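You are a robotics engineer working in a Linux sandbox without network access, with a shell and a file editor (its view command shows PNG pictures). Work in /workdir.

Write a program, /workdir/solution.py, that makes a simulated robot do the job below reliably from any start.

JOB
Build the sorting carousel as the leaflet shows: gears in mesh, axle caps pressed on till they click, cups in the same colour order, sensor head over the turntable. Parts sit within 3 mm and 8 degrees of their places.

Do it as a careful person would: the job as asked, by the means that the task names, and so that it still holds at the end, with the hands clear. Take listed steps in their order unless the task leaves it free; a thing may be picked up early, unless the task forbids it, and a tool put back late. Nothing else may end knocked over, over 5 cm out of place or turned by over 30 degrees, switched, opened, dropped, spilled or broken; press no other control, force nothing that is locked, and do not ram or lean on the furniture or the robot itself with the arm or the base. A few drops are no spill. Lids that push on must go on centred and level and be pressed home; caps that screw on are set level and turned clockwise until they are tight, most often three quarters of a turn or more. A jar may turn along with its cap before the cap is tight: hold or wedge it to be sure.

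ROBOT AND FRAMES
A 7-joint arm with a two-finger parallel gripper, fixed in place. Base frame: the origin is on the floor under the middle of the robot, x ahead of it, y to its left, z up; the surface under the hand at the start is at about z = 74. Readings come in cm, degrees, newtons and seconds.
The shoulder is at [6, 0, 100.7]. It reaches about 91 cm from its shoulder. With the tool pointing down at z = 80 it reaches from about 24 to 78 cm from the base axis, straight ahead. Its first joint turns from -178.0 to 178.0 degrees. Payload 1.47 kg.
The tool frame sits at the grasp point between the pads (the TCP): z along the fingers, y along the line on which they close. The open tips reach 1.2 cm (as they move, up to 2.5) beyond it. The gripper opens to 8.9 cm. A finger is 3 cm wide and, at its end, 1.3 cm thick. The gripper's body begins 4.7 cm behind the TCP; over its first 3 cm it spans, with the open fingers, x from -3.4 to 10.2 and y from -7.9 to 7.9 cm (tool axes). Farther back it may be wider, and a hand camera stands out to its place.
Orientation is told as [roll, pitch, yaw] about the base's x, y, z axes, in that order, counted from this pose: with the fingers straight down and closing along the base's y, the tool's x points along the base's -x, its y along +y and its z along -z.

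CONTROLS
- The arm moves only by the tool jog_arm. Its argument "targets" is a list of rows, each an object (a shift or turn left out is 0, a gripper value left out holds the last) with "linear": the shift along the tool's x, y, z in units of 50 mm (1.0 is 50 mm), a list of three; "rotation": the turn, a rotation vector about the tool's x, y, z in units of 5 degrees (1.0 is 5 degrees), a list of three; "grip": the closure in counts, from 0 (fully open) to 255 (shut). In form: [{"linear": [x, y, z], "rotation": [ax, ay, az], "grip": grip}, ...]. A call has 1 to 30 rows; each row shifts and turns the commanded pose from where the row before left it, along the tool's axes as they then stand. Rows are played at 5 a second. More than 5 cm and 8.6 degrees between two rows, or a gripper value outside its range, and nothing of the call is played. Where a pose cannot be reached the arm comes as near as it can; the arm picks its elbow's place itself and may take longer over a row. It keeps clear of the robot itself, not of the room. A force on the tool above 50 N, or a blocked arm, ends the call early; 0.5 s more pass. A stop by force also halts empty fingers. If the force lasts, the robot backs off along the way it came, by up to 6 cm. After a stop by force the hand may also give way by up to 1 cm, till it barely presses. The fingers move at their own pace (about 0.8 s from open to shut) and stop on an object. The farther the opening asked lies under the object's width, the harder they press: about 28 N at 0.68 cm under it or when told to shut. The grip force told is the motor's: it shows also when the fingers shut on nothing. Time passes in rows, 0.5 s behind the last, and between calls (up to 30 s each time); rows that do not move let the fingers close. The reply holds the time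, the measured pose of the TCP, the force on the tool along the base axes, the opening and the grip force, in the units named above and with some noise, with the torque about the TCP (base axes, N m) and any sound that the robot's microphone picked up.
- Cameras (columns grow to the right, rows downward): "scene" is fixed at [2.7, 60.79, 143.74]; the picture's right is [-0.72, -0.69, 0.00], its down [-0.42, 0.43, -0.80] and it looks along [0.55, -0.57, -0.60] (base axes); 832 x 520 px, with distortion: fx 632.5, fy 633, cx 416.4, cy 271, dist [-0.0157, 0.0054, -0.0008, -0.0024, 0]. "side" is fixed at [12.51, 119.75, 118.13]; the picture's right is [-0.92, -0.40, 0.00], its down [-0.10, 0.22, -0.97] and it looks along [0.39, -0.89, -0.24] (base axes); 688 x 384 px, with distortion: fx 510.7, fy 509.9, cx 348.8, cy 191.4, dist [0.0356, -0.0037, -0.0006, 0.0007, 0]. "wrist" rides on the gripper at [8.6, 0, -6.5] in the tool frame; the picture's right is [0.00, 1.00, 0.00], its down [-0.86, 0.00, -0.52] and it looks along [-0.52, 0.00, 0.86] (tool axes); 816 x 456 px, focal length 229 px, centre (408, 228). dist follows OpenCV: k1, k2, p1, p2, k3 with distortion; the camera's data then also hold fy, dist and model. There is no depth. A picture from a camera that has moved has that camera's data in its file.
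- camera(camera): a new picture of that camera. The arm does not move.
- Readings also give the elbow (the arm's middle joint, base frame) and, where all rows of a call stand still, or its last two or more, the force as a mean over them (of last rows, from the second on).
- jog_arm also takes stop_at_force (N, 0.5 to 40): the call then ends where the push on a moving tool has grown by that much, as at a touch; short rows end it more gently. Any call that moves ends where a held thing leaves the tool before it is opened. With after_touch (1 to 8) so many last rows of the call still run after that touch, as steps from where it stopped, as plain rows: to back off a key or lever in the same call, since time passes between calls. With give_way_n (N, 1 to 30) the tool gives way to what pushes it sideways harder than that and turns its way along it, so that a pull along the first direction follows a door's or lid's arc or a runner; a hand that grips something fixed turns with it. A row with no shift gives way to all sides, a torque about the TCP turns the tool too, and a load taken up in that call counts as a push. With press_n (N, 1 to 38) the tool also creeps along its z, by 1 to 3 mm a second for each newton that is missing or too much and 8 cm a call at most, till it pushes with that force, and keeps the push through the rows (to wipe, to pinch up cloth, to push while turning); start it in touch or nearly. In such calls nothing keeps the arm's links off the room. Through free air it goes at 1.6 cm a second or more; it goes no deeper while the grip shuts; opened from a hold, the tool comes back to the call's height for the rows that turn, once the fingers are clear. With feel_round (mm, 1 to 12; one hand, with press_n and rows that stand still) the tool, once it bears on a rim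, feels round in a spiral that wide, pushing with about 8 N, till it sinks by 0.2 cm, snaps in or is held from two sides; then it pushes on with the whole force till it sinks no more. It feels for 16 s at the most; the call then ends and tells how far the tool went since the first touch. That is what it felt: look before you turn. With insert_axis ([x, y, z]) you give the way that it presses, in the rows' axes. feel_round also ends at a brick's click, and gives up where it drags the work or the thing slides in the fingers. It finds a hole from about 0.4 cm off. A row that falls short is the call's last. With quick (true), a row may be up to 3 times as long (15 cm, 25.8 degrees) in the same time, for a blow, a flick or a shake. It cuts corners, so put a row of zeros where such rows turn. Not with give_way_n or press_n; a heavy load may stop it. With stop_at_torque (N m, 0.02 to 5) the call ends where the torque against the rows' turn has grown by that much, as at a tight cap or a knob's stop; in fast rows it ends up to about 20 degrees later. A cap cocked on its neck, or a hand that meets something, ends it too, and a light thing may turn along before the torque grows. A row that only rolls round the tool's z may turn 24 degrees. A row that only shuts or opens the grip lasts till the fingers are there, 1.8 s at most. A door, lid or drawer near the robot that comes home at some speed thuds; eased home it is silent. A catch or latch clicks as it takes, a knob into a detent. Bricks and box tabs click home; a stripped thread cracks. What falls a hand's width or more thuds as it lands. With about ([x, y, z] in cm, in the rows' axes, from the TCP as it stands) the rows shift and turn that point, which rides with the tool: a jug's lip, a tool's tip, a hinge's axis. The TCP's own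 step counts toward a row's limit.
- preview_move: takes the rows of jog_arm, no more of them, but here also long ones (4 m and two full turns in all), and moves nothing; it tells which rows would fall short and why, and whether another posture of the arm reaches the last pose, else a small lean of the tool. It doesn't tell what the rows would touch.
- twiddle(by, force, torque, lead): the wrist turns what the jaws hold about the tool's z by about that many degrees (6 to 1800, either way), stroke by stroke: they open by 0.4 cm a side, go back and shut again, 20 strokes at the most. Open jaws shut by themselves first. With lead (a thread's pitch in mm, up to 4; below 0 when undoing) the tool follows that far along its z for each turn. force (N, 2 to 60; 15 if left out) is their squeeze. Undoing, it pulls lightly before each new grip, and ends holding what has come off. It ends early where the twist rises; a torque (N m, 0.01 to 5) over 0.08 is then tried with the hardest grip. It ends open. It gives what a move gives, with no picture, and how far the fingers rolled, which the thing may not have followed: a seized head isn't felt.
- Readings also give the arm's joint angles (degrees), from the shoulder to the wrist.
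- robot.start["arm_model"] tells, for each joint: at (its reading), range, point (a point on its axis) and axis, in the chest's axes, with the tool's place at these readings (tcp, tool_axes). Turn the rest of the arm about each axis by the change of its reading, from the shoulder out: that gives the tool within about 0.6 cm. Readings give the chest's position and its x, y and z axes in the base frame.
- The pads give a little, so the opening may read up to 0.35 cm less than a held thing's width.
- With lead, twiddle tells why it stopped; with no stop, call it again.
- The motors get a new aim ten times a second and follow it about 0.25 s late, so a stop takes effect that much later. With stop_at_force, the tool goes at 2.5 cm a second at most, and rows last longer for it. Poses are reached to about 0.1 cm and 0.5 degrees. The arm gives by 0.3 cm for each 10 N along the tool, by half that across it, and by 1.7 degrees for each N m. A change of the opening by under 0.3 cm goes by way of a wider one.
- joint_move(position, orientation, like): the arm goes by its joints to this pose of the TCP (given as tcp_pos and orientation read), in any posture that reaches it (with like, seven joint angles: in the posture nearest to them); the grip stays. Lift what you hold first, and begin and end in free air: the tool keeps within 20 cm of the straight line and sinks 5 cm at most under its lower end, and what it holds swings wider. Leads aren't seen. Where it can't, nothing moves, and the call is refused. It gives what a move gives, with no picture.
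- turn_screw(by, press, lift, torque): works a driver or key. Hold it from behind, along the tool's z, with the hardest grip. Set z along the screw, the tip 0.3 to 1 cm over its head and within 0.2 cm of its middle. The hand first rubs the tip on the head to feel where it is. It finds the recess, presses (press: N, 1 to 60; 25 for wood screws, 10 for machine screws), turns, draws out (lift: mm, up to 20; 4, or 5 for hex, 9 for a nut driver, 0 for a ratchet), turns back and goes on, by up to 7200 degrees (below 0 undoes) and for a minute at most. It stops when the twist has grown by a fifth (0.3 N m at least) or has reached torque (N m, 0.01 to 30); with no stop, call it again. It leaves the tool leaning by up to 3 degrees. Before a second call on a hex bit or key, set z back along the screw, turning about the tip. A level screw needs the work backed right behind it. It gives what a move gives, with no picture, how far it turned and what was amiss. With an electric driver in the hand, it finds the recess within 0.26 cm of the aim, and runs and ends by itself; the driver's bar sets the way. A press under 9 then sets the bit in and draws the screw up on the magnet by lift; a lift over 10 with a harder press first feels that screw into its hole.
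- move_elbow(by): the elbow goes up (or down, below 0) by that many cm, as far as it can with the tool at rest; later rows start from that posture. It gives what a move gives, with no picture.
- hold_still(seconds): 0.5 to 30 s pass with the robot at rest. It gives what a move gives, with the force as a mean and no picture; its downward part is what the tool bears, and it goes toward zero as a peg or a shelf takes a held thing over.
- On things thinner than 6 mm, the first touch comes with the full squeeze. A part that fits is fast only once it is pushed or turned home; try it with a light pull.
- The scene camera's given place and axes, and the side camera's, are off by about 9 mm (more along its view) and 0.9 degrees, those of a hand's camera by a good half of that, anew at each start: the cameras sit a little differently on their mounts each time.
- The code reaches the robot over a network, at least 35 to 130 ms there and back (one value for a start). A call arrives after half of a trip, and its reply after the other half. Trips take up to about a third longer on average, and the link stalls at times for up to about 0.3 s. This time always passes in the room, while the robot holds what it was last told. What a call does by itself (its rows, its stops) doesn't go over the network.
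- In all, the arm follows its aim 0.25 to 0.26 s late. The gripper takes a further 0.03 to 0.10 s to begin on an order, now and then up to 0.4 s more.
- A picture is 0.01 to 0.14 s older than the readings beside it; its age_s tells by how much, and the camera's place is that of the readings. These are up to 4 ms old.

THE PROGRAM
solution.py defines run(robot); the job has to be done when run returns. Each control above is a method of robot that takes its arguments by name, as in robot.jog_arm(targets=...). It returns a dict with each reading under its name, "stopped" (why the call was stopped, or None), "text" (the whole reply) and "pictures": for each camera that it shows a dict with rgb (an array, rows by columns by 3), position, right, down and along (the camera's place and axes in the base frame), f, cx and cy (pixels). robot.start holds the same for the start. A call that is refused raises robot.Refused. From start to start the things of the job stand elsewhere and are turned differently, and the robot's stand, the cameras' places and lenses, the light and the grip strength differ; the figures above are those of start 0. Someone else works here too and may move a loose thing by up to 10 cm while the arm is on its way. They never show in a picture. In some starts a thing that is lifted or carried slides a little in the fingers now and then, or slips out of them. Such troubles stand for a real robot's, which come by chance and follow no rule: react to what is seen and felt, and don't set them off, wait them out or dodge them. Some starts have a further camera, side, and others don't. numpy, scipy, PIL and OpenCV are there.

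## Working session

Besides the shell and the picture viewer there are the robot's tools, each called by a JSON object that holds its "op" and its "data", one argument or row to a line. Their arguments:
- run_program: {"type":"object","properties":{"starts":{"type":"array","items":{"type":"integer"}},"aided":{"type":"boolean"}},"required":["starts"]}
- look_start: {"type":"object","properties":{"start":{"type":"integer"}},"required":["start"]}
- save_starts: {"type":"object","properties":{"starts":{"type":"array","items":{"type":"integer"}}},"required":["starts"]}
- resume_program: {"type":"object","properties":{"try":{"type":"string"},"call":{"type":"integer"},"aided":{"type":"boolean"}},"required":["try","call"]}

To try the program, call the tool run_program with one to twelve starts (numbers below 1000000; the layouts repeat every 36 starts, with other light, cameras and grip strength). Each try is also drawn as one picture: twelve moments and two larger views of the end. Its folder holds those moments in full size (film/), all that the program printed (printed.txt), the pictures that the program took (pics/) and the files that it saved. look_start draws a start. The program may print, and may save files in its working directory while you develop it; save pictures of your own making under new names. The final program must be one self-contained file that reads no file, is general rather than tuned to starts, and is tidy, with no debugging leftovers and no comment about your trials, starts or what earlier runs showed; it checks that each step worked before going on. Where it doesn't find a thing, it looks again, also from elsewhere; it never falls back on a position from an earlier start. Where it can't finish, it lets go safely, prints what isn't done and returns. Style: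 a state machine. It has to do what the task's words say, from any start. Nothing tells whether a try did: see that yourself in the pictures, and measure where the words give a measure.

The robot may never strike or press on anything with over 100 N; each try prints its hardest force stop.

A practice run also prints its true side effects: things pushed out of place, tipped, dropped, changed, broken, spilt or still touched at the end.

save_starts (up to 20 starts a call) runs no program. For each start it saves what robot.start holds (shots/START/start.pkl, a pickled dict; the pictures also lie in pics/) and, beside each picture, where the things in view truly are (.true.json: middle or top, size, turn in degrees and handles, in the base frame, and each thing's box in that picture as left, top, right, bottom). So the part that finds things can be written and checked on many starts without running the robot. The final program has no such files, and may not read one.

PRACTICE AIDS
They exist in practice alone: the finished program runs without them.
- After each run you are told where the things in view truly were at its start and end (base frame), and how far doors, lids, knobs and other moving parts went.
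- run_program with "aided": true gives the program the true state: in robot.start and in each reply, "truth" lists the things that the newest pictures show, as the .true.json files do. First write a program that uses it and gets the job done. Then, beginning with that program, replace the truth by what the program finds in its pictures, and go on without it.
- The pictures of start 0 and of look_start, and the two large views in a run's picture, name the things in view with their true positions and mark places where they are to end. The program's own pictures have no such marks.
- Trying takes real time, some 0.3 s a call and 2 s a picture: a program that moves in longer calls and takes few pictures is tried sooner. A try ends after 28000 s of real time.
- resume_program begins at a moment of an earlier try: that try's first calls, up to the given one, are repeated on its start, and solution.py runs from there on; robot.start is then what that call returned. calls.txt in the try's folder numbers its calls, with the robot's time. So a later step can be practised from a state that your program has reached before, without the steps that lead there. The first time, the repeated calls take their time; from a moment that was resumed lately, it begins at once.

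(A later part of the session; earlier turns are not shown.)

```bash
cd /workdir && cat src/40_arm.py src/50_world.py
```

```text
# ---------------------------------------------------------------- the arm

SHOULDER = np.array([6.0, 0.0, 100.7])
UPPER_ARM, FOREARM, WRIST_OFFSET, HAND_LENGTH = 29.8, 35.1, 7.6, 24.7
FINGERS_DOWN = np.diag([-1.0, 1.0, -1.0])
WIDEST = 8.85
GIVE = np.array([0.015, 0.015, 0.03])


class Trouble(Exception):
    """A step did not go as it should."""


def pointing(position, axis, twist):
    """A tool pose; at twist 0 the camera is on the side away from the robot."""
    outward = heading(position - SHOULDER)
    swing = np.cross(-UP, axis)
    lean = turn(unit(swing) * np.degrees(np.arctan2(length(swing), -axis[2])))
    return Pose(lean @ leaning(outward, 0) @ turn((0, 0, twist)), position)


def leaning(side, lean):
    """A tool attitude with the camera toward a side; as the fingers lean that way, the camera rises."""
    return np.c_[toward(side), toward(side - 90), -UP] @ turn((0, lean, 0))


def reaching(position, lean, twist):
    """A tool pose that leans away from the robot."""
    return pointing(position, leaning(heading(position - SHOULDER), lean)[:, 2], twist)


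def viewpoint(place, lean, twist=0, height=19):
    """A tool pose over a place, or as near to it as is easy to reach, that leans away from the robot."""
    outward = toward(heading(place - SHOULDER))
    distance = np.clip((place - SHOULDER) @ outward, 32, 68)
    return reaching(SHOULDER * (1, 1, 0) + distance * outward + (TABLE + height) * UP, lean, twist)


def twist_of(tool):
    return heading(pointing(tool.t, tool.R[:, 2], 0).R.T @ tool.R[:, 0])


def glide(start, end, step=4.0):
    """Tool poses, one for each row, that ease from start to end without winding up the wrist."""
    before, after = twist_of(start), twist_of(end)
    turning = (abs(after - before - heading(end.t - SHOULDER) + heading(start.t - SHOULDER))
               + 65 * length(end.R[:, 2] - start.R[:, 2]))
    need = max(length(end.t - start.t) / step, turning / 7)
    while True:
        k = np.arange(int(need + 2.6))
        shares = np.minimum(np.minimum(k + 1, len(k) - k) / 2.5, 1).cumsum()
        poses = [pointing(start.t + f * (end.t - start.t), unit(start.R[:, 2] + f * (end.R[:, 2] - start.R[:, 2])),
                          before + f * (after - before)) for f in shares / shares[-1]]
        if all(length(turn_between(a.R, b.R)) < 8.3 for a, b in zip([start] + poses, poses)):
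            return poses
        need += 2


def back_off(tool, rise):
    """The tool drawn back along its own axis till it is that much higher."""
    return tool.moved(tool.R[:, 2] * rise / tool.R[2, 2])


def above(tool, rise):
    """The tool raised by so much in the plane between its fingers."""
    way = UP - tool.R[2, 1] * tool.R[:, 1]
    return tool.moved(way * rise / way[2])


def penalty(value, easy, limit):
    """0 up to easy, 1 at the limit, and prohibitive beyond it."""
    share = max(0.0, (value - easy) / (limit - easy))
    return share ** 2 if share <= 1 else 10 * share


def strain(tool):
    """A cost for nearness to the ends of the arm's reach and of its wrist joints."""
    axis = tool.R[:, 2]
    wrist = flange = tool.t - HAND_LENGTH * axis
    for _ in range(3):
        span, ahead = length(wrist - SHOULDER), unit(wrist - SHOULDER)
        along = (UPPER_ARM ** 2 - FOREARM ** 2 + span ** 2) / (2 * span)
        elbow = SHOULDER + along * ahead + np.sqrt(max(UPPER_ARM ** 2 - along ** 2, 0)) * unit(UP - ahead[2] * ahead)
        forearm = unit(wrist - elbow)
        outward = unit(forearm - (forearm @ axis) * axis)
        wrist = flange - WRIST_OFFSET * outward
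    span, bend = length(wrist - SHOULDER), np.degrees(np.arccos(forearm @ axis))
    roll = max(abs(heading(outward @ tool.R)), abs(twist_of(tool)))
    return penalty(span, 61.5, 64.2) + penalty(-span, -24, -16) + 2 * penalty(-bend, -25, 0) + penalty(roll, 110, 155)


def hand_boxes(opening):
    """Low and high corners of boxes round finger, link, palm, camera and wrist (the half with y > 0)."""
    tip, y = tip_reach(opening), opening / 2
    boxes = np.array([(-1.5, y, tip - 5, 1.5, y + 1.3, tip), (-1.9, y, tip - 7, 1.9, y + 3.6, tip - 3.3),
                      (-3.5, -5.5, -15, 3.5, 5.5, -4.7), (0, -4.6, -12, 10.3, 4.6, -4.7), (-5, -5, -30, 5, 5, -15)])
    return boxes[:, :3], boxes[:, 3:]


def hand_corners(opening):
    return np.vstack([box((a[0], b[0]), (-b[1], b[1]), (a[2], b[2])) for a, b in zip(*hand_boxes(opening))])


def clearance(tool, opening, points):
    """The distance from the hand to the nearest of the points; below 0 if one is inside it."""
    if not len(points):
        return np.inf
    own = tool.R.T @ (points - tool.t).T
    own[1] = abs(own[1])
    low, high = hand_boxes(opening)
    outside = np.maximum(low[..., None] - own, own - high[..., None])
    return (np.sqrt((np.maximum(outside, 0) ** 2).sum(1)) + np.minimum(outside.max(1), 0)).min()


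class Arm:
    """The robot's controls in terms of poses. aim is the commanded pose, pose the measured one."""

    def __init__(self, robot):
        self.robot, self.mount, self.asked_opening = robot, GIVEN_MOUNT, WIDEST
        self.read(robot.start)
        self.aim = self.pose
        self.camera_offset = self.pose.t - self.tool_in(robot.start['pictures']['wrist']).t

    def read(self, reply):
        attitude = Rotation.from_euler('xyz', reply['orientation'], degrees=True).as_matrix()
        self.pose = Pose(attitude @ FINGERS_DOWN, reply['tcp_pos'])
        self.opening, self.force = reply['opening'], np.array(reply['contact_force'])
        self.stopped, self.joints = reply['stopped'], reply['joint angles']
        self.heard = ' '.join(line for line in reply['text'].splitlines() if line.startswith('heard'))

    @staticmethod
    def tool_in(picture):
        axes = Rotation.from_matrix(np.c_[picture['right'], picture['down'], picture['along']])
        return Pose(axes.as_matrix(), picture['position']) @ GIVEN_MOUNT.inverse()

    def view_of(self, picture):
        return View(picture, self.tool_in(picture).moved(self.camera_offset), self.opening, self.mount)

    def look(self):
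        return self.view_of(self.robot.camera(camera='wrist')['pictures']['wrist'])

    def play(self, poses, **options):
        """Plays one row for each pose. Tells whether all of them were played."""
        for done in range(0, len(poses), 30):
            rows, way = [], length(poses[-1].t - self.aim.t)
            for pose in poses[done:done + 30]:
                rows.append({'linear': ((pose.t - self.aim.t) @ self.aim.R / 5).round(5).tolist(),
                             'rotation': (turn_between(self.aim.R, pose.R) @ self.aim.R / 5).round(5).tolist(),
                             'grip': self.grip})
                self.aim = pose
            self.read(self.robot.jog_arm(targets=rows, **options))
            unloaded = self.pose.moved(-self.pose.R @ (GIVE * (self.force @ self.pose.R)))
            miss, slant = unloaded.t - self.aim.t, turn_between(self.aim.R, self.pose.R)
            if self.stopped or length(miss) > 0.9 or length(slant) > 2.5 or 'press_n' in options:
                self.aim = unloaded
                return False
            if length(self.force) < 3 and way > 0.01:
                self.aim = self.aim.turned(0.3 * slant, self.aim.t).moved(0.55 * miss)
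        return True

    def follow(self, poses, **options):
        """Goes through free air and comes to rest."""
        if not self.play(poses + poses[-1:], **options):
            if self.stopped or length(self.aim.t - poses[-1].t) > 4 or not self.play(glide(self.aim, poses[-1], 1.5)):
                raise Trouble(f'the arm did not get there ({self.stopped})')

    def move(self, goal, step=4.0):
        self.follow(glide(self.aim, goal, step))

    def settle(self, goal, within=0.08):
        """Corrects a small miss."""
        for _ in range(4):
            if length(self.pose.t - goal.t) > within and length(self.force) < 3:
                self.play(glide(self.aim, goal, 0.2))

    def creep(self, goal, force, step=0.3):
        """Goes slowly, and only till something pushes back. Tells whether it got there."""
        return self.play(glide(self.aim, goal, step), stop_at_force=force)

    def press(self, force, rows=3, **options):
        """Pushes straight down with a steady force."""
        self.play([self.aim] * rows, press_n=force, insert_axis=(-self.aim.R[2]).round(4).tolist(), **options)

    def ease(self):
        """Takes the load off the tool."""
        self.play(glide(self.aim, self.pose, 0.3))

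    @property
    def grip(self):
        return int(np.interp(self.asked_opening, (0, 0.81, 1.88, 3.69, 5.4, 7.21, WIDEST), (255, 230, 200, 150, 100, 50, 0)))

    def ask_opening(self, opening):
        """The fingers go to this opening during the next move."""
        self.asked_opening = min(opening, WIDEST)

    def set_opening(self, opening):
        self.ask_opening(opening)
        self.play([self.aim])

    @property
    def contorted(self):
        return abs(self.joints[2]) > 110 or abs(self.joints[4]) > 135

    def unwind(self, position):
        """Brings the arm to its plain posture, elbow up and camera outward, with the tool at a position."""
        outward = heading(position - SHOULDER)
        self.read(self.robot.joint_move(position=position.tolist(), orientation=[0, 0, wrap(outward + 180)],
                                        like=[outward, 0, 0, 100, 0, 80, 0]))
        self.aim = self.pose

    def tidy_elbow(self):
        if abs(self.joints[2]) > 45:
            self.read(self.robot.move_elbow(by=8))


# ---------------------------------------------------------------- what is where

def columns(tops, spacing=1.5):
    """Points that stand for upright things, given points on their tops."""
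    return np.vstack([tops[tops[:, 2] - drop > TABLE] - drop * UP for drop in np.arange(0, 30, spacing)])


def bulk(shape, pose):
    """Points on the outside of a thing."""
    tops = [pose(rim.points) for rim in shape.rims]
    for solid in shape.solids:
        corners = pose(solid.corners)
        outline = level(cv2.convexHull(corners[:, :2].astype(np.float32))[:, 0], corners[:, 2].max())
        middle = outline.mean(0)
        for share in np.arange(1, 0, -1 / length(outline - middle).max()):
            tops.append(along_loop(middle + share * (outline - middle), 0.25 if share == 1 else 1.0)[0])
    tops = np.vstack(tops)
    return columns(tops[np.unique((tops / 0.3).round(), axis=0, return_index=True)[1]])


class World:
    """The plate, the parts on and around it, and a map of the bare table."""

    XS, YS = np.arange(-70, 70.0), np.arange(-45, 45.0)

    def __init__(self, plate, table_colour):
        self.plate, self.table_colour = plate, table_colour
        self.loose, self.built = [], {}
        self.cells = plate(level(np.array(list(itertools.product(self.XS, self.YS))), 0))
        self.bare = self.off_plate(self.cells) < 1.5
        self.seen = self.bare.copy()

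    def off_plate(self, points):
        return (abs(self.plate.inverse()(points)[..., :2]) - np.divide(PLATE_SIZE, 2)).max(-1)

    @property
    def near_edge(self):
        """Where the table ends toward the robot, as y in the plate's frame."""
        return self.YS[np.argmax(self.bare.reshape(len(self.XS), -1).sum(0) > 30)]

    def assembly(self, but=None):
        return [(PLATE, self.plate)] + [(part.kind.shape, part.pose) for part in self.built.values() if part is not but]

    def off_square(self, name):
        """The least turn that would set a part square to the plate."""
        return wrap(self.plate.yaw - self.built[name].pose.yaw, 90)

    def turn_built(self, name, angle):
        """Takes note that a part has turned on its axle, and with the turntable its cups."""
        axle = self.built[name].pose.t
        for other, part in self.built.items():
            if other == name or name == 'turntable' and other.endswith('cup'):
                part.pose = part.pose.turned((0, 0, angle), axle)

    def note(self, view, kinds, reach=25):
        """Takes from a picture where loose parts of these kinds lie, and where, within reach, the table is bare."""
        masks, near = colour_masks(view, self.table_colour), length(self.cells - view.camera.t) < reach
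        self.seen |= near & view.shows(self.cells)
        self.bare |= near & view.mask_at(masks['table'], view.project(self.cells)[None])[0]
        self.loose = [part for part in self.loose if not self.is_gone(part, view, masks)]
        on_table = self.plate.inverse()(view.on_plane(view.pixels, TABLE))[..., 1] > self.near_edge
        known = view.fill([self.plate(SLAB)] + [part.corners for part in self.built.values()])
        beside = cv2.dilate(known, np.ones((3, 3))) == 0
        masks['ground'] = masks['table'] | ~on_table | ~beside
        for kind, zone in itertools.product(kinds, (beside, beside & on_table)):
            for part in find_parts(view, masks, zone, kind, lambda place: self.is_news(kind, place, view)):
                self.add(part)
        return masks

    def unexplained(self, view, kind):
        """A map of a kind's colour: 1 where nothing known accounts for it, -1 where it is absent, 0 where there is no telling."""
        new = view.fill(part.corners for part in (*self.loose, *self.built.values()) if part.kind.colour == kind.colour)
        new = cv2.dilate(new, np.ones((5, 5))) == 0
        for height in (0, 2):
            cells = self.plate.inverse()(view.on_plane(view.pixels, TABLE + height))[..., :2] - (self.XS[0], self.YS[0])
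            new &= view.mask_at(self.bare.reshape(len(self.XS), -1), cells[..., ::-1])
        plate = (view.fill([self.plate(SLAB)]) > view.fill(part.corners for part in self.built.values())) & view.open_view
        return np.float32(np.where(mask_of(kind, colour_masks(view, self.table_colour, plate)), new, -1.0 * view.open_view))

    def suspects(self, view, kind):
        """A score and a place for each thing in a picture that may be a part of this kind that isn't known."""
        known = [part.middle for part in self.loose if part.kind is kind]
        self.note(view, [kind])
        for part in tuple(self.loose):
            if part.kind is kind and all(length(part.middle - old) > 1 for old in known):
                self.take(part)
        patches, found = self.unexplained(view, kind), []
        for pixel in spots_in(view, patches, kind.shape):
            places = [view.on_plane(pixel, TABLE + height) for height in (1.5, 4.5, 7.5)]
            score, pose = max((place_by_patches([view], [patches], kind.shape, attitudes(kind)[-1], place, 1)[0]
                               for place in places if place is places[0] or self.off_plate(place) < 2), key=first)
            found.append((score, pose(kind.shape.middle)))
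        return [(score, place) for score, place in found if score > 0.53 and self.in_work_area(place)]

    @staticmethod
    def is_gone(part, view, masks):
        inside = (view.silhouette(part.kind.shape, part.pose) > 0) & view.open_view
        return view.shows(part.middle[None])[0] and inside.sum() > 40 and masks['table'][inside].mean() > 0.6

    def in_work_area(self, place):
        x, y, _ = self.plate.inverse()(place)
        return abs(x) < 55 and self.near_edge - 0.5 < y < 28

    def is_news(self, kind, place, view):
        distance = length(place - view.camera.t)
        known = any(length((part.middle - place)[:2]) < 0.8 and part.sureness > 0.7 and part.distance < 1.4 * distance
                    or part.covers(place) and part.sureness > 0.7 and part.kind is not kind for part in self.loose)
        return self.in_work_area(place) and distance < 50 and self.off_plate(place) > 0 and not known

    def add(self, part):
        """Remembers a part, unless something surer is known to be in its place."""
        rivals = [old for old in self.loose if old.covers(part.middle) or part.covers(old.middle)]
        if all(part.sureness + 0.15 * (old.kind is part.kind) > old.sureness for old in rivals):
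            self.loose = [old for old in self.loose if old not in rivals] + [part]

    def under(self, part):
        """The cells of the map that a part or its shadow covers."""
        return cKDTree(bulk(part.kind.shape, part.pose)[:, :2]).query(self.cells[:, :2], distance_upper_bound=2)[0] < 2

    def take(self, part):
        self.loose = [other for other in self.loose if other is not part]
        self.bare |= self.under(part)

    def free_spots(self):
        """Places on the table within easy reach, and how far each is from anything else or from the table's edge."""
        taken = cKDTree(np.vstack([self.cells[~self.bare], self.obstacles()])[:, :2])
        spots = self.cells.reshape(len(self.XS), -1, 3)[::3, ::3].reshape(-1, 3)
        spots = spots[abs(length((spots - SHOULDER)[:, :2]) - 53) < 13]
        return spots, taken.query(spots[:, :2])[0]

    def obstacles(self, but=None):
        """Points on the plate and on the parts."""
        things = self.assembly() + [(part.kind.shape, part.pose) for part in self.loose if part is not but]
        return np.vstack([bulk(shape, pose) for shape, pose in things])

    def surroundings(self):
        """Points on the unknown things that border the bare table.

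        They count as tall, except behind the plate, where the leaflet leans back, and except
        for small islands. The table's near edge has only air beyond it.
        """
        free = np.any([self.bare] + [self.under(part) for part in self.loose], axis=0)
        taken = (~free & self.seen).reshape(len(self.XS), -1) & (self.YS > self.near_edge + 2)
        taken = cv2.morphologyEx(taken.view(np.uint8), cv2.MORPH_OPEN, np.ones((2, 2)))
        depth = cv2.distanceTransform(taken, cv2.DIST_L2, 3)
        _, patch, stats, _ = cv2.connectedComponentsWithStats(taken)
        behind = (self.YS > PLATE_SIZE[1] / 2 + 2) & (abs(self.XS) < 25)[:, None]
        heights = np.where(behind, np.minimum(1.8 * depth + 1, 25), 25 * (depth < 2.5)) * taken
        heights = np.minimum(heights, np.where(stats[patch, cv2.CC_STAT_AREA] < 60, 3.5, 25))
        heights[::2, ::2] = heights[1::2, 1::2] = 0
        return columns((self.cells + heights.reshape(-1, 1) * UP)[heights.ravel() > 0], 3.0)

    @property
    def ceiling(self):
        """A height above everything on the plate."""
        return max(pose(shape.corners)[:, 2].max() for shape, pose in self.assembly()) + 1.3
```

```bash
cd /workdir && cat src/30_vision.py src/35_find.py
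```

```text
# ---------------------------------------------------------------- fitting shapes to pictures

GIVEN_MOUNT = Pose(np.array([[0, -0.8562, -0.5167], [1, 0, 0], [0, -0.5167, 0.8562]]), (8.62, 0, -6.455))


def tip_reach(opening):
    """How far the fingertips, which swing on links, reach beyond the grasp point."""
    return float(np.sqrt(5.5 ** 2 - (opening / 2 - 0.89) ** 2) - 3.0)


def finger_bodies(opening):
    """The pads, fingers, links and palm that stand in the wrist camera's picture."""
    tip, y = tip_reach(opening), opening / 2
    bodies = [box((-3.8, 3.8), (-5.5, 5.5), (-8, -4.9))]
    for side in (1, -1):
        bodies.append(box((-1.5, 1.5), side * np.array([y, y + 0.75]), (tip - 3, tip)))
        bodies.append(box((-1.5, 1.5), side * np.array([y, y + 1.5]), (tip - 5, tip - 1)))
        bodies.append(np.vstack([box((-1.9, 1.9), side * np.array([y, y + 3.8]), (tip - 6, tip - 3.8)),
                                 box((-1.9, 1.9), side * np.array([1.0, 5.0]), (-7, -6))]))
    return bodies


class View:
    """A wrist picture, with the tool's pose and the camera's mount on the tool."""

    def __init__(self, picture, tool, opening, mount):
        self.rgb = np.asarray(picture['rgb'], np.float32)
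        self.focal = picture['f']
        self.centre = np.array([picture['cx'], picture['cy']]) - 0.5
        self.tool, self.mount = tool, mount
        self.fingers = finger_bodies(opening)
        self.smooth = cv2.GaussianBlur(self.rgb, (0, 0), 0.6)

    @property
    def camera(self):
        return self.tool @ self.mount

    @property
    def pixels(self):
        return np.stack(np.meshgrid(np.arange(self.rgb.shape[1]), np.arange(self.rgb.shape[0])), -1)

    def project(self, points, mount=None):
        camera = self.tool @ (mount or self.mount)
        q = (np.asarray(points) - camera.t) @ camera.R
        return q[..., :2] / np.maximum(q[..., 2:], 0.01) * self.focal + self.centre

    def on_plane(self, pixels, z):
        """Where the rays through the pixels meet the level plane at height z."""
        flat = (np.asarray(pixels) - self.centre) / self.focal
        rays = np.concatenate([flat, np.ones_like(flat[..., :1])], -1) @ self.camera.R.T
        return self.camera.t + rays * (z - self.camera.t[2]) / np.minimum(rays[..., 2:], -0.01)

    def fill(self, bodies):
        """A mask of the pixels that convex bodies, each given by its corners, cover."""
        mask = np.zeros(self.rgb.shape[:2], np.uint8)
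        for corners in bodies:
            pixels = np.clip(self.project(corners), -2e4, 2e4)
            cv2.fillConvexPoly(mask, cv2.convexHull((pixels * 16).round().astype(np.int32)), 1, shift=4)
        return mask

    def silhouette(self, shape, pose):
        return self.fill(pose(corners) for corners in shape.hulls)

    def open_view(self):
        """The pixels that are clear of the hand and of the picture's border."""
        hand = self.fill(self.tool(body) for body in self.fingers)
        return cv2.dilate(hand, np.ones((5, 5)), borderType=cv2.BORDER_CONSTANT, borderValue=1) == 0

    @staticmethod
    def mask_at(mask, pixels):
        grid = np.clip(pixels, -9, 9999).astype(np.float32)
        return cv2.remap(mask.view(np.uint8), grid[..., 0], grid[..., 1], cv2.INTER_NEAREST) > 0

    def shows(self, points):
        return self.mask_at(self.open_view, self.project(points)[None])[0]

    def sample(self, pixels):
        grid = pixels.astype(np.float32)
        return cv2.remap(self.smooth, grid[..., 0], grid[..., 1], cv2.INTER_LINEAR, borderMode=cv2.BORDER_REPLICATE)

    def contrast(self, pixels, normals, shades, span=0.7):
        """The step in colour across edges; the last axis but one runs over the edges."""
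        step = self.sample(pixels - span * normals) - self.sample(pixels + span * normals)
        return np.where(step @ np.ones(3, np.float32) * shades >= 0, length(step) / np.sqrt(3), 0.0)

    def edges(self, shape, pose, others=()):
        """The shape's visible edge points (own frame), their picture normals and shades."""
        eye = self.camera.t
        own, directions, outward, shades = shape.edges(pose.inverse()(eye))
        if not len(own):
            return own, np.zeros((0, 2)), shades
        points = pose(own)
        seen = self.shows(points)
        for other, place in others:
            back = place.inverse()
            seen[seen] = ~other.hides(back(points[seen]), back(eye), 0.0)
        pixels = self.project(points)
        along = unit(self.project(pose(own + 0.01 * directions)) - pixels)
        normals = np.c_[along[:, 1], -along[:, 0]]
        out = self.project(pose(own + 0.01 * outward)) - pixels
        normals *= np.where((normals * out).sum(1) < 0, -1, 1)[:, None]
        return own[seen], normals[seen], shades[seen]

    def nearest_edges(self, pixels, normals, shades, reach):
        """How far along each normal the picture's edge lies, a weight for it, and whether it darkens there."""
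        offsets = np.linspace(-reach, reach, int(4 * reach) + 1)
        strength = self.contrast(pixels + offsets[:, None, None] * normals, normals[None], shades)
        inner = strength[1:-1]
        peaks = np.where((inner > strength[:-2]) & (inner >= strength[2:]), inner, 0)
        nearness = np.exp(-(offsets[1:-1, None] / (0.8 * reach)) ** 2)
        k, i = np.argmax(np.sqrt(peaks) * nearness, axis=0), np.arange(len(pixels))
        before, top, after = strength[k, i], strength[k + 1, i], strength[k + 2, i]
        fraction = np.clip(0.5 * (before - after) / np.minimum(before - 2 * top + after, -1e-6), -0.5, 0.5)
        miss = offsets[k + 1] + fraction * (offsets[1] - offsets[0])
        inside, outside = self.sample(pixels + (miss + [[-1], [1]])[..., None] * normals).mean(-1)
        return miss, peaks[k, i] / (peaks[k, i] + 15), np.tanh((inside - outside) / 10)


class Fit:
    """A shape's pose in a picture. match is the share of its edges that the picture bears out."""

    def __init__(self, pose, match, count, numbers):
        self.pose, self.match, self.count, self.numbers = pose, match, count, numbers


def fit_edges(views, shape, model, numbers, spreads, reaches=(3, 3, 2, 2, 1.5, 1.5), others=()):
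    """Moves a shape till its edges lie on those in the pictures.

    model(numbers) gives the shape's pose and the camera's mount (None: as it is); spreads say
    how far each number is expected to lie from zero. One more unknown is the blur's bloom, by
    which every edge appears shifted toward its darker side.
    """
    numbers, stiffness = np.array(numbers, float), np.array([*spreads, 0.25]) ** -2
    match = count = 0
    for reach in reaches:
        pose, mount = model(numbers)
        nudged = [model(numbers + 1e-3 * e) for e in np.eye(len(numbers))]
        rows = []
        for view in views:
            view.mount = mount or view.mount
            own, normals, shades = view.edges(shape, pose, others)
            if len(own) >= 10:
                pixels = view.project(pose(own))
                miss, weight, darkening = view.nearest_edges(pixels, normals, shades, reach)
                slopes = [((view.project(p(own), m) - pixels) * normals).sum(1) / 1e-3 for p, m in nudged]
                rows.append(np.column_stack([miss, weight, *slopes, darkening]))
        if not rows:
            return Fit(pose, 0.0, 0, numbers)
        rows = np.vstack(rows)
        miss, weight, slope, left = rows[:, 0], rows[:, 1], rows[:, 2:], rows[:, 0]
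        for _ in range(4):
            w = weight / (1 + (left / (0.3 * reach)) ** 2) ** 2
            step = np.linalg.solve(slope.T * w @ slope + np.diag(stiffness),
                                   slope.T * w @ miss - stiffness * [*numbers, 0])
            left = miss - slope @ step
        numbers += step[:-1]
        match, count = float(np.mean((abs(left) < 0.8) & (weight > 0.25))), len(miss)
    return Fit(model(numbers)[0], match, count, numbers)


def on_level(pose):
    """A model for fit_edges: the pose shifted along x and y, and turned about the vertical."""
    return lambda n: (pose.turned((0, 0, n[2]), pose.t).moved((n[0], n[1], 0)), None)


# ---------------------------------------------------------------- finding things

# For each colour: its hue, how far the hue may stray, and the least strength.
HUES = {'red': (-13, 24, 0.42), 'orange': (-44, 20, 0.45), 'gold': (-79, 18, 0.45), 'green': (-140, 25, 0.33),
        'teal': (179, 20, 0.3), 'blue': (145, 26, 0.28), 'purple': (63, 35, 0.25)}
GREY = np.array([-0.06, 0.15])


def colour_masks(view, table_colour, plate=None):
    """Which pixels have which colour, judged against the table's colour; pale and dark also against the plate's, if given."""
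    shade = np.log(view.smooth + 3) - np.log(table_colour + 3)
    brightness = shade.mean(-1)
    tint = shade[..., ::2] - shade[..., 1:2]
    off_grey = tint - GREY
    hue, strength = np.degrees(np.arctan2(off_grey[..., 1], off_grey[..., 0])), length(off_grey)
    masks = {name: (abs(wrap(hue - middle)) < width) & (strength > least) for name, (middle, width, least) in HUES.items()}
    masks['table'] = (length(tint) < 0.16) & (tint[..., 1] < 0.075) & (abs(brightness + 0.1) < 0.5)
    masks['pale'] = (strength < 0.1) & (tint[..., 1] >= 0.075) & (brightness > -0.8)
    masks['dark'] = (brightness < -0.65) & (strength < 0.3)
    if plate is not None and plate.any():
        masks['pale'] &= ~plate | (brightness > np.median(brightness[plate]) + 0.3)
        masks['dark'] &= ~plate | (brightness < np.median(brightness[plate]) - 0.25)
    return {name: mask & view.open_view for name, mask in masks.items()}


def plan_view(view, frame, xs, ys):
    """The pixels at which a level grid in the frame appears, and whether the picture shows them."""
    pixels = view.project(frame(level(np.array(list(itertools.product(xs, ys))), 0))).reshape(len(xs), len(ys), 2)
    return pixels, view.mask_at(view.open_view, pixels)


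def find_plate(view):
    """The pose of a dark rectangle of the plate's size, which may yet be off by half a turn."""
    xs, ys = np.arange(5, 105, 0.5), np.arange(-90, 90, 0.5)
    pixels, seen = plan_view(view, standing(0, 0, TABLE + PLATE_TOP / 2), xs, ys)
    brightness = view.sample(pixels).mean(-1)
    dark = np.where(seen, brightness < 0.58 * np.median(brightness[seen]), 0.4).astype(np.float32)
    in_reach = abs(np.hypot(xs[:, None], ys) - 65) < 25
    around = level(np.array(list(itertools.product(np.linspace(-20, 20, 81), repeat=2))), 0)
    best = (0, 0, 0, 0)
    for yaw in range(0, 180, 3):
        outside = (abs(standing(0, 0, 0, -yaw)(around)[:, :2]) - np.divide(PLATE_SIZE, 2)).max(1)
        inner, band = outside < 0, (outside > 0) & (outside < 2.5)
        kernel = (inner / inner.sum() - band / band.sum()).reshape(81, 81).astype(np.float32)
        score = cv2.filter2D(dark, -1, kernel) * in_reach
        i, j = np.unravel_index(score.argmax(), score.shape)
        best = max(best, (score[i, j], xs[i], ys[j], yaw))
    score, x, y, yaw = best
    if score < 0.45:
        return None
    return standing(x, y, TABLE, yaw)


def calibrate(views, guess):
    """The fit of the plate, and the camera's mount, that explain all the views of the plate."""
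    def model(n, half_turn=0):
        return (standing(guess.t[0] + n[0], guess.t[1] + n[1], TABLE, guess.yaw + half_turn + n[2]),
                GIVEN_MOUNT @ Pose(turn(n[3:6]), n[6:9]))

    spreads = (2, 2, 3, 1, 1, 1, 1, 1, 1)
    rough = fit_edges(views, PLATE_OUTLINE, model, np.zeros(9), spreads, (40, 40, 30, 30, 20, 20, 14, 10, 6, 4, 3))
    fit = max((fit_edges(views, PLATE, functools.partial(model, half_turn=half_turn), rough.numbers, spreads)
               for half_turn in (0, 180)), key=lambda fit: fit.match)
    return fit, model(fit.numbers)[1]


def table_colour_around(views, plate):
    ring = plate(along_loop(level(rectangle(PLATE_SIZE[0] + 6, PLATE_SIZE[1] + 6), 0), 0.5)[0])
    return np.median(np.vstack([view.sample(view.project(ring)[None])[0][view.shows(ring)] for view in views]), 0)


class Part:
    """A part where it was last seen; sureness is 0 to 1, distance that of the camera then."""

    def __init__(self, kind, pose, sureness=1.0, distance=0.0):
        self.kind, self.pose, self.sureness, self.distance = kind, pose, sureness, distance

    @property
    def corners(self):
        return self.pose(self.kind.shape.corners)

    @property
    def middle(self):
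        return self.pose(self.kind.shape.middle)

    def covers(self, point):
        footprint = cv2.convexHull(self.corners[:, :2].astype(np.float32))
        return cv2.pointPolygonTest(footprint, (float(point[0]), float(point[1])), True) > -0.4


def best_start(view, shape, poses, reach, others=()):
    """Of these poses, each shifted by up to reach cm, the one on the strongest edges."""
    stride = max(1.0, reach / 3 * view.focal / length(poses[0](shape.middle) - view.camera.t))
    shifts = stride * np.array(list(itertools.product(range(-3, 4) if reach else [0], repeat=2)))
    best, best_score = poses[0], 0
    for pose in poses:
        own, normals, shades = view.edges(shape, pose, others)
        if len(own) < 10:
            continue
        contrast = view.contrast(view.project(pose(own)) + shifts[:, None], normals[None], shades, 0.7 * stride)
        scores = (contrast / (contrast + 20)).mean(1)
        if scores.max() > best_score:
            middle = pose(shape.middle)
            shifted = view.on_plane(view.project(middle) + shifts[scores.argmax()], middle[2])
            best, best_score = pose.moved(shifted - middle), scores.max()
    return best


def spun(pose, shape, angles):
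    return [pose.turned((0, 0, angle), pose(shape.middle)) for angle in angles]


def turned_to_square(view, kind, pose, others):
    """A gear's pose, turned by whole teeth so that the square on its hub fits the picture best."""
    shifts = 0.7 * np.array(list(itertools.product(range(-2, 3), repeat=2)))[:, None]

    def score(pose):
        own, normals, shades = view.edges(SQUARE, pose, others)
        if len(own) < 10:
            return -1
        pixels = view.project(pose(own)) + shifts
        across, along = (view.contrast(pixels, way[None], shades) for way in (normals, normals[:, ::-1] * (1, -1)))
        return ((across - along) / (across + along + 4)).mean(1).max()

    return max(spun(pose, kind.shape, np.arange(0, kind.period - 1, kind.pitch)), key=score)


def fit_resting(view, kind, guess, others=()):
    """Fits a part that rests near the guess, turned any way about the vertical."""
    shape, upright = kind.shape, guess.R[2, 2] > 0.9
    period = kind.period if upright else 180 if kind.name == 'mast' else 360

    def refined(start):
        return fit_edges([view], shape, on_level(start), np.zeros(3), (0.5, 0.5, 5 if period else 0.01), others=others)

    angles = np.arange(6) * kind.pitch / 6 if kind.pitch and upright else np.arange(0, min(period, 180) or 1, 6)
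    halves = (0, 180) if period == 360 else (0,)
    fit = max((refined(best_start(view, shape, spun(guess, shape, angles + half), 0.25 if kind.pitch else 0.5, others))
               for half in halves), key=lambda fit: fit.match)
    if kind.pitch and upright:
        fit.pose = turned_to_square(view, kind, fit.pose, others)
    return fit


def judge(view, masks, kind, fit):
    """How sure it is, from 0 to 1, that a fitted outline is a loose part of this kind."""
    inside = (view.silhouette(kind.shape, fit.pose) > 0) & view.open_view
    hull = view.fill([fit.pose(kind.shape.corners)])
    ring = (cv2.dilate(hull, np.ones((17, 17))) > cv2.dilate(hull, np.ones((9, 9)))) & view.open_view
    if fit.count < 30 or not inside.any() or not ring.any():
        return 0.0
    own = mask_of(kind, masks)
    alone = masks['ground'][ring].mean()
    alone = (alone / 0.9) ** 2 if kind.name == 'mast' else alone / 0.5
    return fit.match * min(1, own[inside].mean() / 0.6) ** 0.6 * min(1, alone)


def mask_of(kind, masks):
    return masks['dark'] | masks['red'] if kind.name == 'crank' else masks[kind.colour]


def blobs(mask):
    """The middle (column, row) and the area of each patch in a mask."""
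    closed = cv2.morphologyEx(mask.astype(np.uint8), cv2.MORPH_CLOSE, np.ones((3, 3)))
    _, _, stats, middles = cv2.connectedComponentsWithStats(cv2.morphologyEx(closed, cv2.MORPH_OPEN, np.ones((3, 3))))
    return [(middle, area) for middle, area in zip(middles[1:], stats[1:, cv2.CC_STAT_AREA]) if area >= 25]


def find_parts(view, masks, zone, kind, wanted):
    """The loose parts of a kind in a zone of the picture, at places that pass the test wanted."""
    shape, found = kind.shape, []
    height = kind.ready(UP)(shape.middle)[2]
    for pixel, area in blobs(mask_of(kind, masks) & zone):
        place = view.on_plane(pixel, height)
        if not wanted(place):
            continue
        rows, columns = np.nonzero(view.silhouette(shape, kind.ready(place)) & zone & view.open_view)
        if not 0.35 * len(rows) < area < 2.2 * len(rows):
            continue
        place = view.on_plane(2 * pixel - (columns.mean(), rows.mean()), height)
        fit = fit_resting(view, kind, kind.ready(place))
        found.append(Part(kind, fit.pose, judge(view, masks, kind, fit), length(place - view.camera.t)))
    return [part for part in found if part.sureness > 0.45 and wanted(part.middle) and view.shows(part.corners).mean() > 0.85]


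@functools.cache
def attitudes(kind):
    """Rotations that cover the ways in which a part can lie: a list for each tilt, and last a small sample of all."""
    spins, bands = np.arange(0, kind.period or 1, 360 if kind.pitch else 20 if kind.period == 360 else 45), []
    for tilt in range(0, 181 if kind.rests == (0,) else 91, 15):
        yaws = np.linspace(0, 360, max(1, round(24 * np.sin(np.radians(tilt)))), endpoint=False)
        bands.append([turn((0, 0, yaw)) @ turn((0, tilt, 0)) @ turn((0, 0, spin)) for yaw in yaws for spin in spins])
    every = sum(bands, [])
    return *bands, every[::len(every) // 160 | 1]


def standing_out(view, patches, shape, pose, shifts):
    """How well a shape's silhouette, moved by each of the pixel shifts, stands out in a map of patches (-1 to 1)."""
    inside = view.silhouette(shape, pose)
    ring = cv2.dilate(inside, np.ones((9, 9))) - inside
    if not inside.any() or not ring.any():
        return np.zeros(len(shifts))
    (x, y, w, h), pad = cv2.boundingRect(ring), abs(shifts).max()
    inside, ring = inside[y:y + h, x:x + w], ring[y:y + h, x:x + w]
    window = cv2.warpAffine(patches, np.float32([[1, 0, pad - x], [0, 1, pad - y]]), (w + 2 * pad, h + 2 * pad))
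    scores = cv2.matchTemplate(window, np.float32(inside / inside.sum() - ring / ring.sum()) / 2, cv2.TM_CCORR)
    return scores[pad + shifts[:, 1], pad + shifts[:, 0]]


def place_by_patches(views, patches, shape, rotations, place, reach):
    """For each rotation the score and the pose at which a shape, within reach of a place, best covers the patches."""
    places = place + box(*[np.linspace(-reach, reach, 17)] * 3)
    shifts = [np.clip(view.project(places) - view.project(place), -150, 150).round().astype(int) for view in views]
    found = []
    for R in rotations:
        pose = Pose(R, place - R @ shape.middle)
        scores = np.mean([standing_out(view, patch, shape, pose, shift) for view, patch, shift in zip(views, patches, shifts)], 0)
        scores -= pose(shape.corners)[:, 2].min() + places[:, 2] - place[2] < TABLE - 0.2 - reach / 8
        found.append((scores.max(), pose.moved(places[scores.argmax()] - place)))
    return sorted(found, key=first, reverse=True)


def spots_in(view, patches, shape):
    """The pixels at the middles of the patches that have about the size of a shape."""
    xs = np.arange(-33, 33, 0.3)
    pixels, _ = plan_view(view, standing(*view.camera.t[:2], TABLE + 1.3), xs, xs)
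    plan = cv2.remap(patches, *np.float32(np.clip(pixels, -9, 9999)).transpose(2, 0, 1), cv2.INTER_LINEAR)
    radius = np.sqrt(np.prod(np.sort(np.ptp(shape.corners, axis=0))[1:])) / 2 / 0.3
    response = cv2.GaussianBlur(plan, (0, 0), 0.7 * radius) - cv2.GaussianBlur(plan, (0, 0), 1.5 * radius)
    return pixels[(response > 0.25) & (response == cv2.dilate(response, np.ones((11, 11))))]


def hollowness(view, shape, pose):
    """From 0 to 1, how clearly one of a shape's holes shows darker than its border."""
    eye, darkness = pose.inverse()(view.camera.t), [0.0]
    for rim in shape.rims:
        seen = ~shape.hides(rim.points + 0.15 * rim.normal, eye) & view.shows(pose(rim.points))
        if rim.shade < 0 and rim.normal @ unit(eye - rim.points[0]) > 0.1 and seen.any():
            across = rim.points[seen] + np.multiply.outer((-0.25, 0.12), rim.outward[seen])
            inside, border = np.log(view.sample(view.project(pose(across))).mean(-1) + 3)
            darkness.append(np.median(border - inside))
    return np.tanh(max(darkness) / 0.25)


def look_alikes(kind, pose):
    """Poses that a fit could mistake for this one: tipped a little, or turned over within the same box."""
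    shape, size = kind.shape, np.ptp(kind.shape.corners, axis=0)
    over = [R for R in Rotation.create_group('O').as_matrix() if abs(abs(R) @ size - size).max() < 0.25]
    over = {tuple(R[:, 2:].round().ravel() if kind.period < 360 else R.round().ravel()): R for R in over}.values()
    return ([pose @ Pose(R, shape.middle - R @ shape.middle) for R in over]
            + [pose.turned(5 * toward(side), pose(shape.middle)) for side in range(0, 360, 60)])


def fit_fallen(views, patches, kind, place, others):
    """The part, lying any way up near a place, that best explains the edges and the patches of its colour."""
    shape, still = kind.shape, np.zeros((1, 2), int)
    *bands, sample = attitudes(kind)
    for reach in (4, 2):
        place = place_by_patches(views, patches, shape, sample, place, reach)[0][1](shape.middle)

    def refined(start):
        def model(n):
            return (start @ standing(0, 0, 0, n[6])).turned(n[3:6], start(shape.middle)).moved(n[:3]), None

        fit = fit_edges(views, shape, model, np.zeros(7), (0.5, 0.5, 0.5, 10, 10, 10, 10), (3, 3, 3, 2, 2, 1.5, 1.5), others)
        colour = np.mean([standing_out(view, patch, shape, fit.pose, still) for view, patch in zip(views, patches)])
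        part = Part(kind, fit.pose, fit.match * np.interp(colour, (0.35, 0.7), (0, 1)), length(place - views[0].camera.t))
        part.info = (fit.match, fit.count, colour, max(hollowness(view, shape, fit.pose) for view in views))
        holes = 1 + 0.2 * max(hollowness(view, shape, fit.pose) for view in views)
        afloat = np.interp(part.corners[:, 2].min() - TABLE, (-1, -0.12), (0.6, 1))
        fit_fallen.found.append((part.sureness * np.sqrt(fit.count) * holes * afloat, part))
        return part.sureness * np.sqrt(fit.count) * holes * afloat, part

    def best_of(starts):
        spins = np.arange(3) * kind.pitch / 3 if kind.pitch else [0]
        return max((refined(pose @ standing(0, 0, 0, spin)) for pose in starts for spin in spins), key=first)

    fit_fallen.found = []
    starts = [pose for band in bands for _, pose in place_by_patches(views, patches, shape, band, place, 0.8)[:2]]
    evidence, part = best_of(starts + [fit_resting(view, kind, kind.ready(place), others).pose for view in views])
    for _ in range(4):
        before = evidence
        evidence, part = max((evidence, part), best_of(look_alikes(kind, part.pose)), key=first)
        if evidence <= 1.04 * before:
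            break
    return part


def fit_turn(view, part, others):
    """Fits the turn of a part that sits on its axle."""
    kind, period = part.kind, part.kind.pitch or part.kind.period
    turned = spun(part.pose, kind.shape, np.arange(-period / 2, period / 2, 2))
    fit = max((fit_edges([view], kind.shape, on_level(start), np.zeros(3), (0.1, 0.1, 30), others=others)
               for start in (part.pose, best_start(view, kind.shape, turned, 0, others))), key=lambda fit: fit.match)
    if kind.pitch:
        fit.pose = turned_to_square(view, kind, fit.pose, others)
    return fit


def fit_seated(view, step, seat, height, others):
    """Fits a part that is on its guide, about this high above its seat."""
    def fit(droop):
        def model(n):
            return seat @ Pose(turn((n[3], n[4] + droop, n[5])), n[:3] + height * UP), None

        spreads = (step.play, step.play, 0.15, 0.2 + 12 * step.play, 0.2 + 25 * step.play, 4 if step.kind.period else 0.01)
        return fit_edges([view], step.kind.shape, model, np.zeros(6), spreads, (4, 3, 3, 2, 2, 1.5, 1.5), others)

    return max((fit(droop) for droop in step.droop), key=lambda fit: fit.match)


def pinch_point(opening):
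    return np.array([0, 0, tip_reach(opening) - 0.5])


def refit_held(view, kind, held, opening, slide):
    """Fits a part between the fingers, expected within slide cm of held, a pose in the tool's frame.

    The part can only slide along the pads and swing about the line on which they close.
    """
    def model(n):
        own = held @ standing(0, 0, 0, n[4])
        return view.tool @ own.turned((0, n[3], 0), pinch_point(opening)).moved(n[:3]), None

    return fit_edges([view], kind.shape, model, np.zeros(5), (slide, 0.05, slide, 10 * slide, 2 if kind.pitch else 0.01))


def fit_held(view, kind, held, opening):
    """The fit of a held part where it was, and the likeliest fit anywhere between the fingers."""
    def likelihood(fit):
        now = view.tool.inverse() @ fit.pose
        shift = length(now(kind.shape.middle) - held(kind.shape.middle))
        return fit.match - 0.15 * shift - 0.008 * length(turn_between(held.R, now.R))

    swung = [[view.tool @ held.turned((0, swing, 0), pinch_point(opening)).moved((x, 0, z))
              for x in np.arange(-0.9, 1, 0.15) for z in np.arange(-0.3, 1, 0.3)] for swing in range(-24, 25, 8)]
    starts = [held] + [view.tool.inverse() @ best_start(view, kind.shape, poses, 0) for poses in swung]
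    slid = max((refit_held(view, kind, start, opening, 0.3) for start in starts), key=likelihood)
    return refit_held(view, kind, held, opening, 0.08), slid
```

```bash
cd /workdir && cat tmp/t2.py; echo ------; cat dev/reach.py; echo -----; cat tmp/slip.py; echo ----; cat dev/sum.sh dev/lg.sh
```

```text
import sys; sys.path.insert(0,'/workdir/dev')
from reach import *
rng=np.random.default_rng(int(sys.argv[1]))
for x,y in eval(sys.argv[2]):
    W=world_at(x,y); out=[]
    for st in STEPS[:-2]: W.built[st.name]=Part(st.kind,st.seats(W)[0])
    st=STEPS[-2]; k=st.kind; P=Planner(W); seats=st.seats(W)
    for i in range(14):
        at=W.plate((rng.uniform(5,45),rng.uniform(-22,-10),0)); part=Part(k,k.ready(at,rng.uniform(0,360)))
        c,pose,g=P.picking(part,grasps(k),lambda g:P.placing(st,seats,g)[0],viewpoint(W.plate.t,0),[]); t=pose@g.tool
        out.append(f'{c:.1f}/l{np.degrees(np.arccos(-t.R[2,2])):.0f}/h{g.tool.t[2]:.1f}')
    print(x,y,' '.join(out),flush=True)
------
import sys,json,glob,time; sys.path.insert(0,'/workdir/dev')
from viz import *
base=state('/workdir/runs/017_start19/s023.pkl').world
def world_at(x,y):
    W=World(standing(x,y,TABLE,-90),base.table_colour); W.bare,W.seen=base.bare.copy(),base.seen.copy()
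    for p in base.loose: W.bare|=base.under(p)
    return W
if __name__=='__main__':
  for x,y in eval(sys.argv[1]):
    W=world_at(x,y); out=[]
    for st in STEPS:
        if len(sys.argv)>2 and not st.name.startswith(tuple(sys.argv[2:])): W.built[st.name]=Part(st.kind,st.seats(W)[0]); continue
        P=Planner(W); seats=st.seats(W); gs=list(grasps(st.kind))
        if len(seats)>=24: gs=gs[:11]
        best=min(((P.placing(st,seats,g),g) for g in gs),key=lambda o:o[0][0]+o[1].cost); (pc,seat,drop),g=best; t=seat@g.tool
        if pc+g.cost>3 or len(sys.argv)>2: out.append(f'{st.name} {pc:.1f}+{g.cost:.1f} l{np.degrees(np.arccos(-t.R[2,2]*.99999)):.0f} t{twist_of(t):.0f} h{g.tool.t[2]:.1f}')
        W.built[st.name]=Part(st.kind,seat)
    print(x,y,'; '.join(out),flush=True)
-----
# opens the fingers somewhere on the way, once for each listed step
_rng = np.random.default_rng(int(_os.getcwd().split('start')[-1]) + _cfg.get('seed', 0)) if _logf else None
_carry, _dropped = Builder.carry, set()
def carry(self):
    name = self.step.name
    if name in _dropped or not any(name.startswith(d) for d in _cfg['drop']):
        return _carry(self)
    _dropped.add(name)
    arm = self.arm
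    def follow(poses, **options):
        del arm.follow
        low = next((k for k, p in enumerate(poses) if length((p.t - poses[0].t)[:2]) > 1), 3)
        k = int(min(len(poses) - 2, _rng.integers(low, max(low + 1, int(low + _cfg.get('share', 1.0) * (len(poses) - low))))))
        poses = poses[:k + 2]
        if len(poses) > 30:
            arm.play(poses[:-30]); poses = poses[-30:]
        rows = []
        for i, pose in enumerate(poses):
            rows.append({'linear': ((pose.t - arm.aim.t) @ arm.aim.R / 5).round(5).tolist(),
                         'rotation': (turn_between(arm.aim.R, pose.R) @ arm.aim.R / 5).round(5).tolist(),
                         'grip': 255 if i < len(poses) - 3 else 0})
            arm.aim = pose
        arm.read(arm.robot.jog_arm(targets=rows))
        _log('DROP', name, self.world.plate.inverse()(arm.pose.t))
        raise Trouble('dropped')
    arm.follow = follow
    return _carry(self)
def give_up(self):
    _log('SKIP', self.step.name)
    try:
        self.let_go()
    except Trouble:
        pass
    self.world.built[self.step.name] = Part(self.step.kind, self.step.seats(self.world)[0])
    return self.next_step
Builder.carry, Builder.give_up = carry, give_up
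TROUBLES_PER_STEP = _cfg.get('troubles', 6)
----
#!/bin/bash
# sum.sh run : one line per step, plus whatever was unusual
python - "$@" <<'PY'
import sys,re
for run in sys.argv[1:]:
    print('==',run); row=''
    for l in open(f'/workdir/runs/{run}/log.txt'):
        l=re.sub(r' +',' ',l.strip()); g=lambda p:(re.search(p,l) or [0,''])[1]
        if l.startswith('calibrate'): print(l[:140])
        elif l.startswith('inspect') and 'match' in l: row+=' I'+g(r'match (\S+)')
        elif l.startswith('approach'): row+=' A'+g(r'sure (\S+)')+'/c'+g(r'cost (\S+)')+'/l'+g(r'lean (\S+)')
        elif l.startswith('carry'): row+=' C#'+g(r'->(\d+)')+' c'+g(r'cost (\S+)')+' '+g(r'still (\S+)')+'/'+g(r'slid (\S+)')
        elif 'feel_round' in l: row+=' FEEL'
        elif l.startswith('insert'): row+=' g'+g(r'gap (\S+)')
        elif l.startswith('snap'): row+=' s'+g(r'gap (\S+)')
        elif l.startswith('check'): print(g(r'\[(.*?)\]').replace(' for the','').replace(' gear','')+':'+row,'K#'+g(r'->(\d+)'),g(r'match (\[.*?\])').replace(', ',' ')); row=''
        elif l.startswith('examine'): row+=' E#'+g(r'->(\d+)')+' '+g(r'sure (\S+)')+'/a'+g(r'askew (\S+)')+'/z'+g(r'low (\S+)')
        elif l.startswith('rescue'): row+=' R'+g(r'cost (\S+)')+'/l'+g(r'lean (\S+)')+'>'+g(r'put \S+ lean (\S+)')+'/a'+g(r'askew (\S+)')
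        elif l.startswith('SKIP'): print(l+':'+row); row=''
        elif l.startswith('TROUBLE'): row+=' !!'+l[8:48]+'!!'
        elif l.startswith(('survey','put_down','finish','give_up')): row+=' <'+l.split()[0]+g(r'->(\d+)')+'>'
        elif l.startswith(('Traceback','File')) or 'Error' in l: print(l[:200])
        if 'heard' in l and 'heard: snap' not in l and 'thud' not in l: row+=' #'+g(r'#(\d+)')+' '+g(r'heard: (.*?)( \||$)')
    print(row)
PY
#!/bin/bash
# lg.sh run [from-pattern] [lines] : compact log
f=/workdir/runs/$1/log.txt
sed -e 's/; the commanded pose[^|]*//' -e 's/the force on the tool changed by as much as was asked/FORCE/' -e 's/ j37 [^ ]* [^ ]* [0-9.]*s//' -e "s/{'stop_at_force': \([0-9]*\)}/f\1/" -e 's/jog_ //' -e 's/mean force: [^|]*$//' -e 's/^    //' -e 's/  */ /g' $f | grep -v -e "camera off" -e '^next_step' -e '^release' -e '^pick \[' | { if [ -n "$2" ]; then grep -A${3:-30} -m1 "$2"; else cat; fi; } | cut -c1-${4:-260}
```

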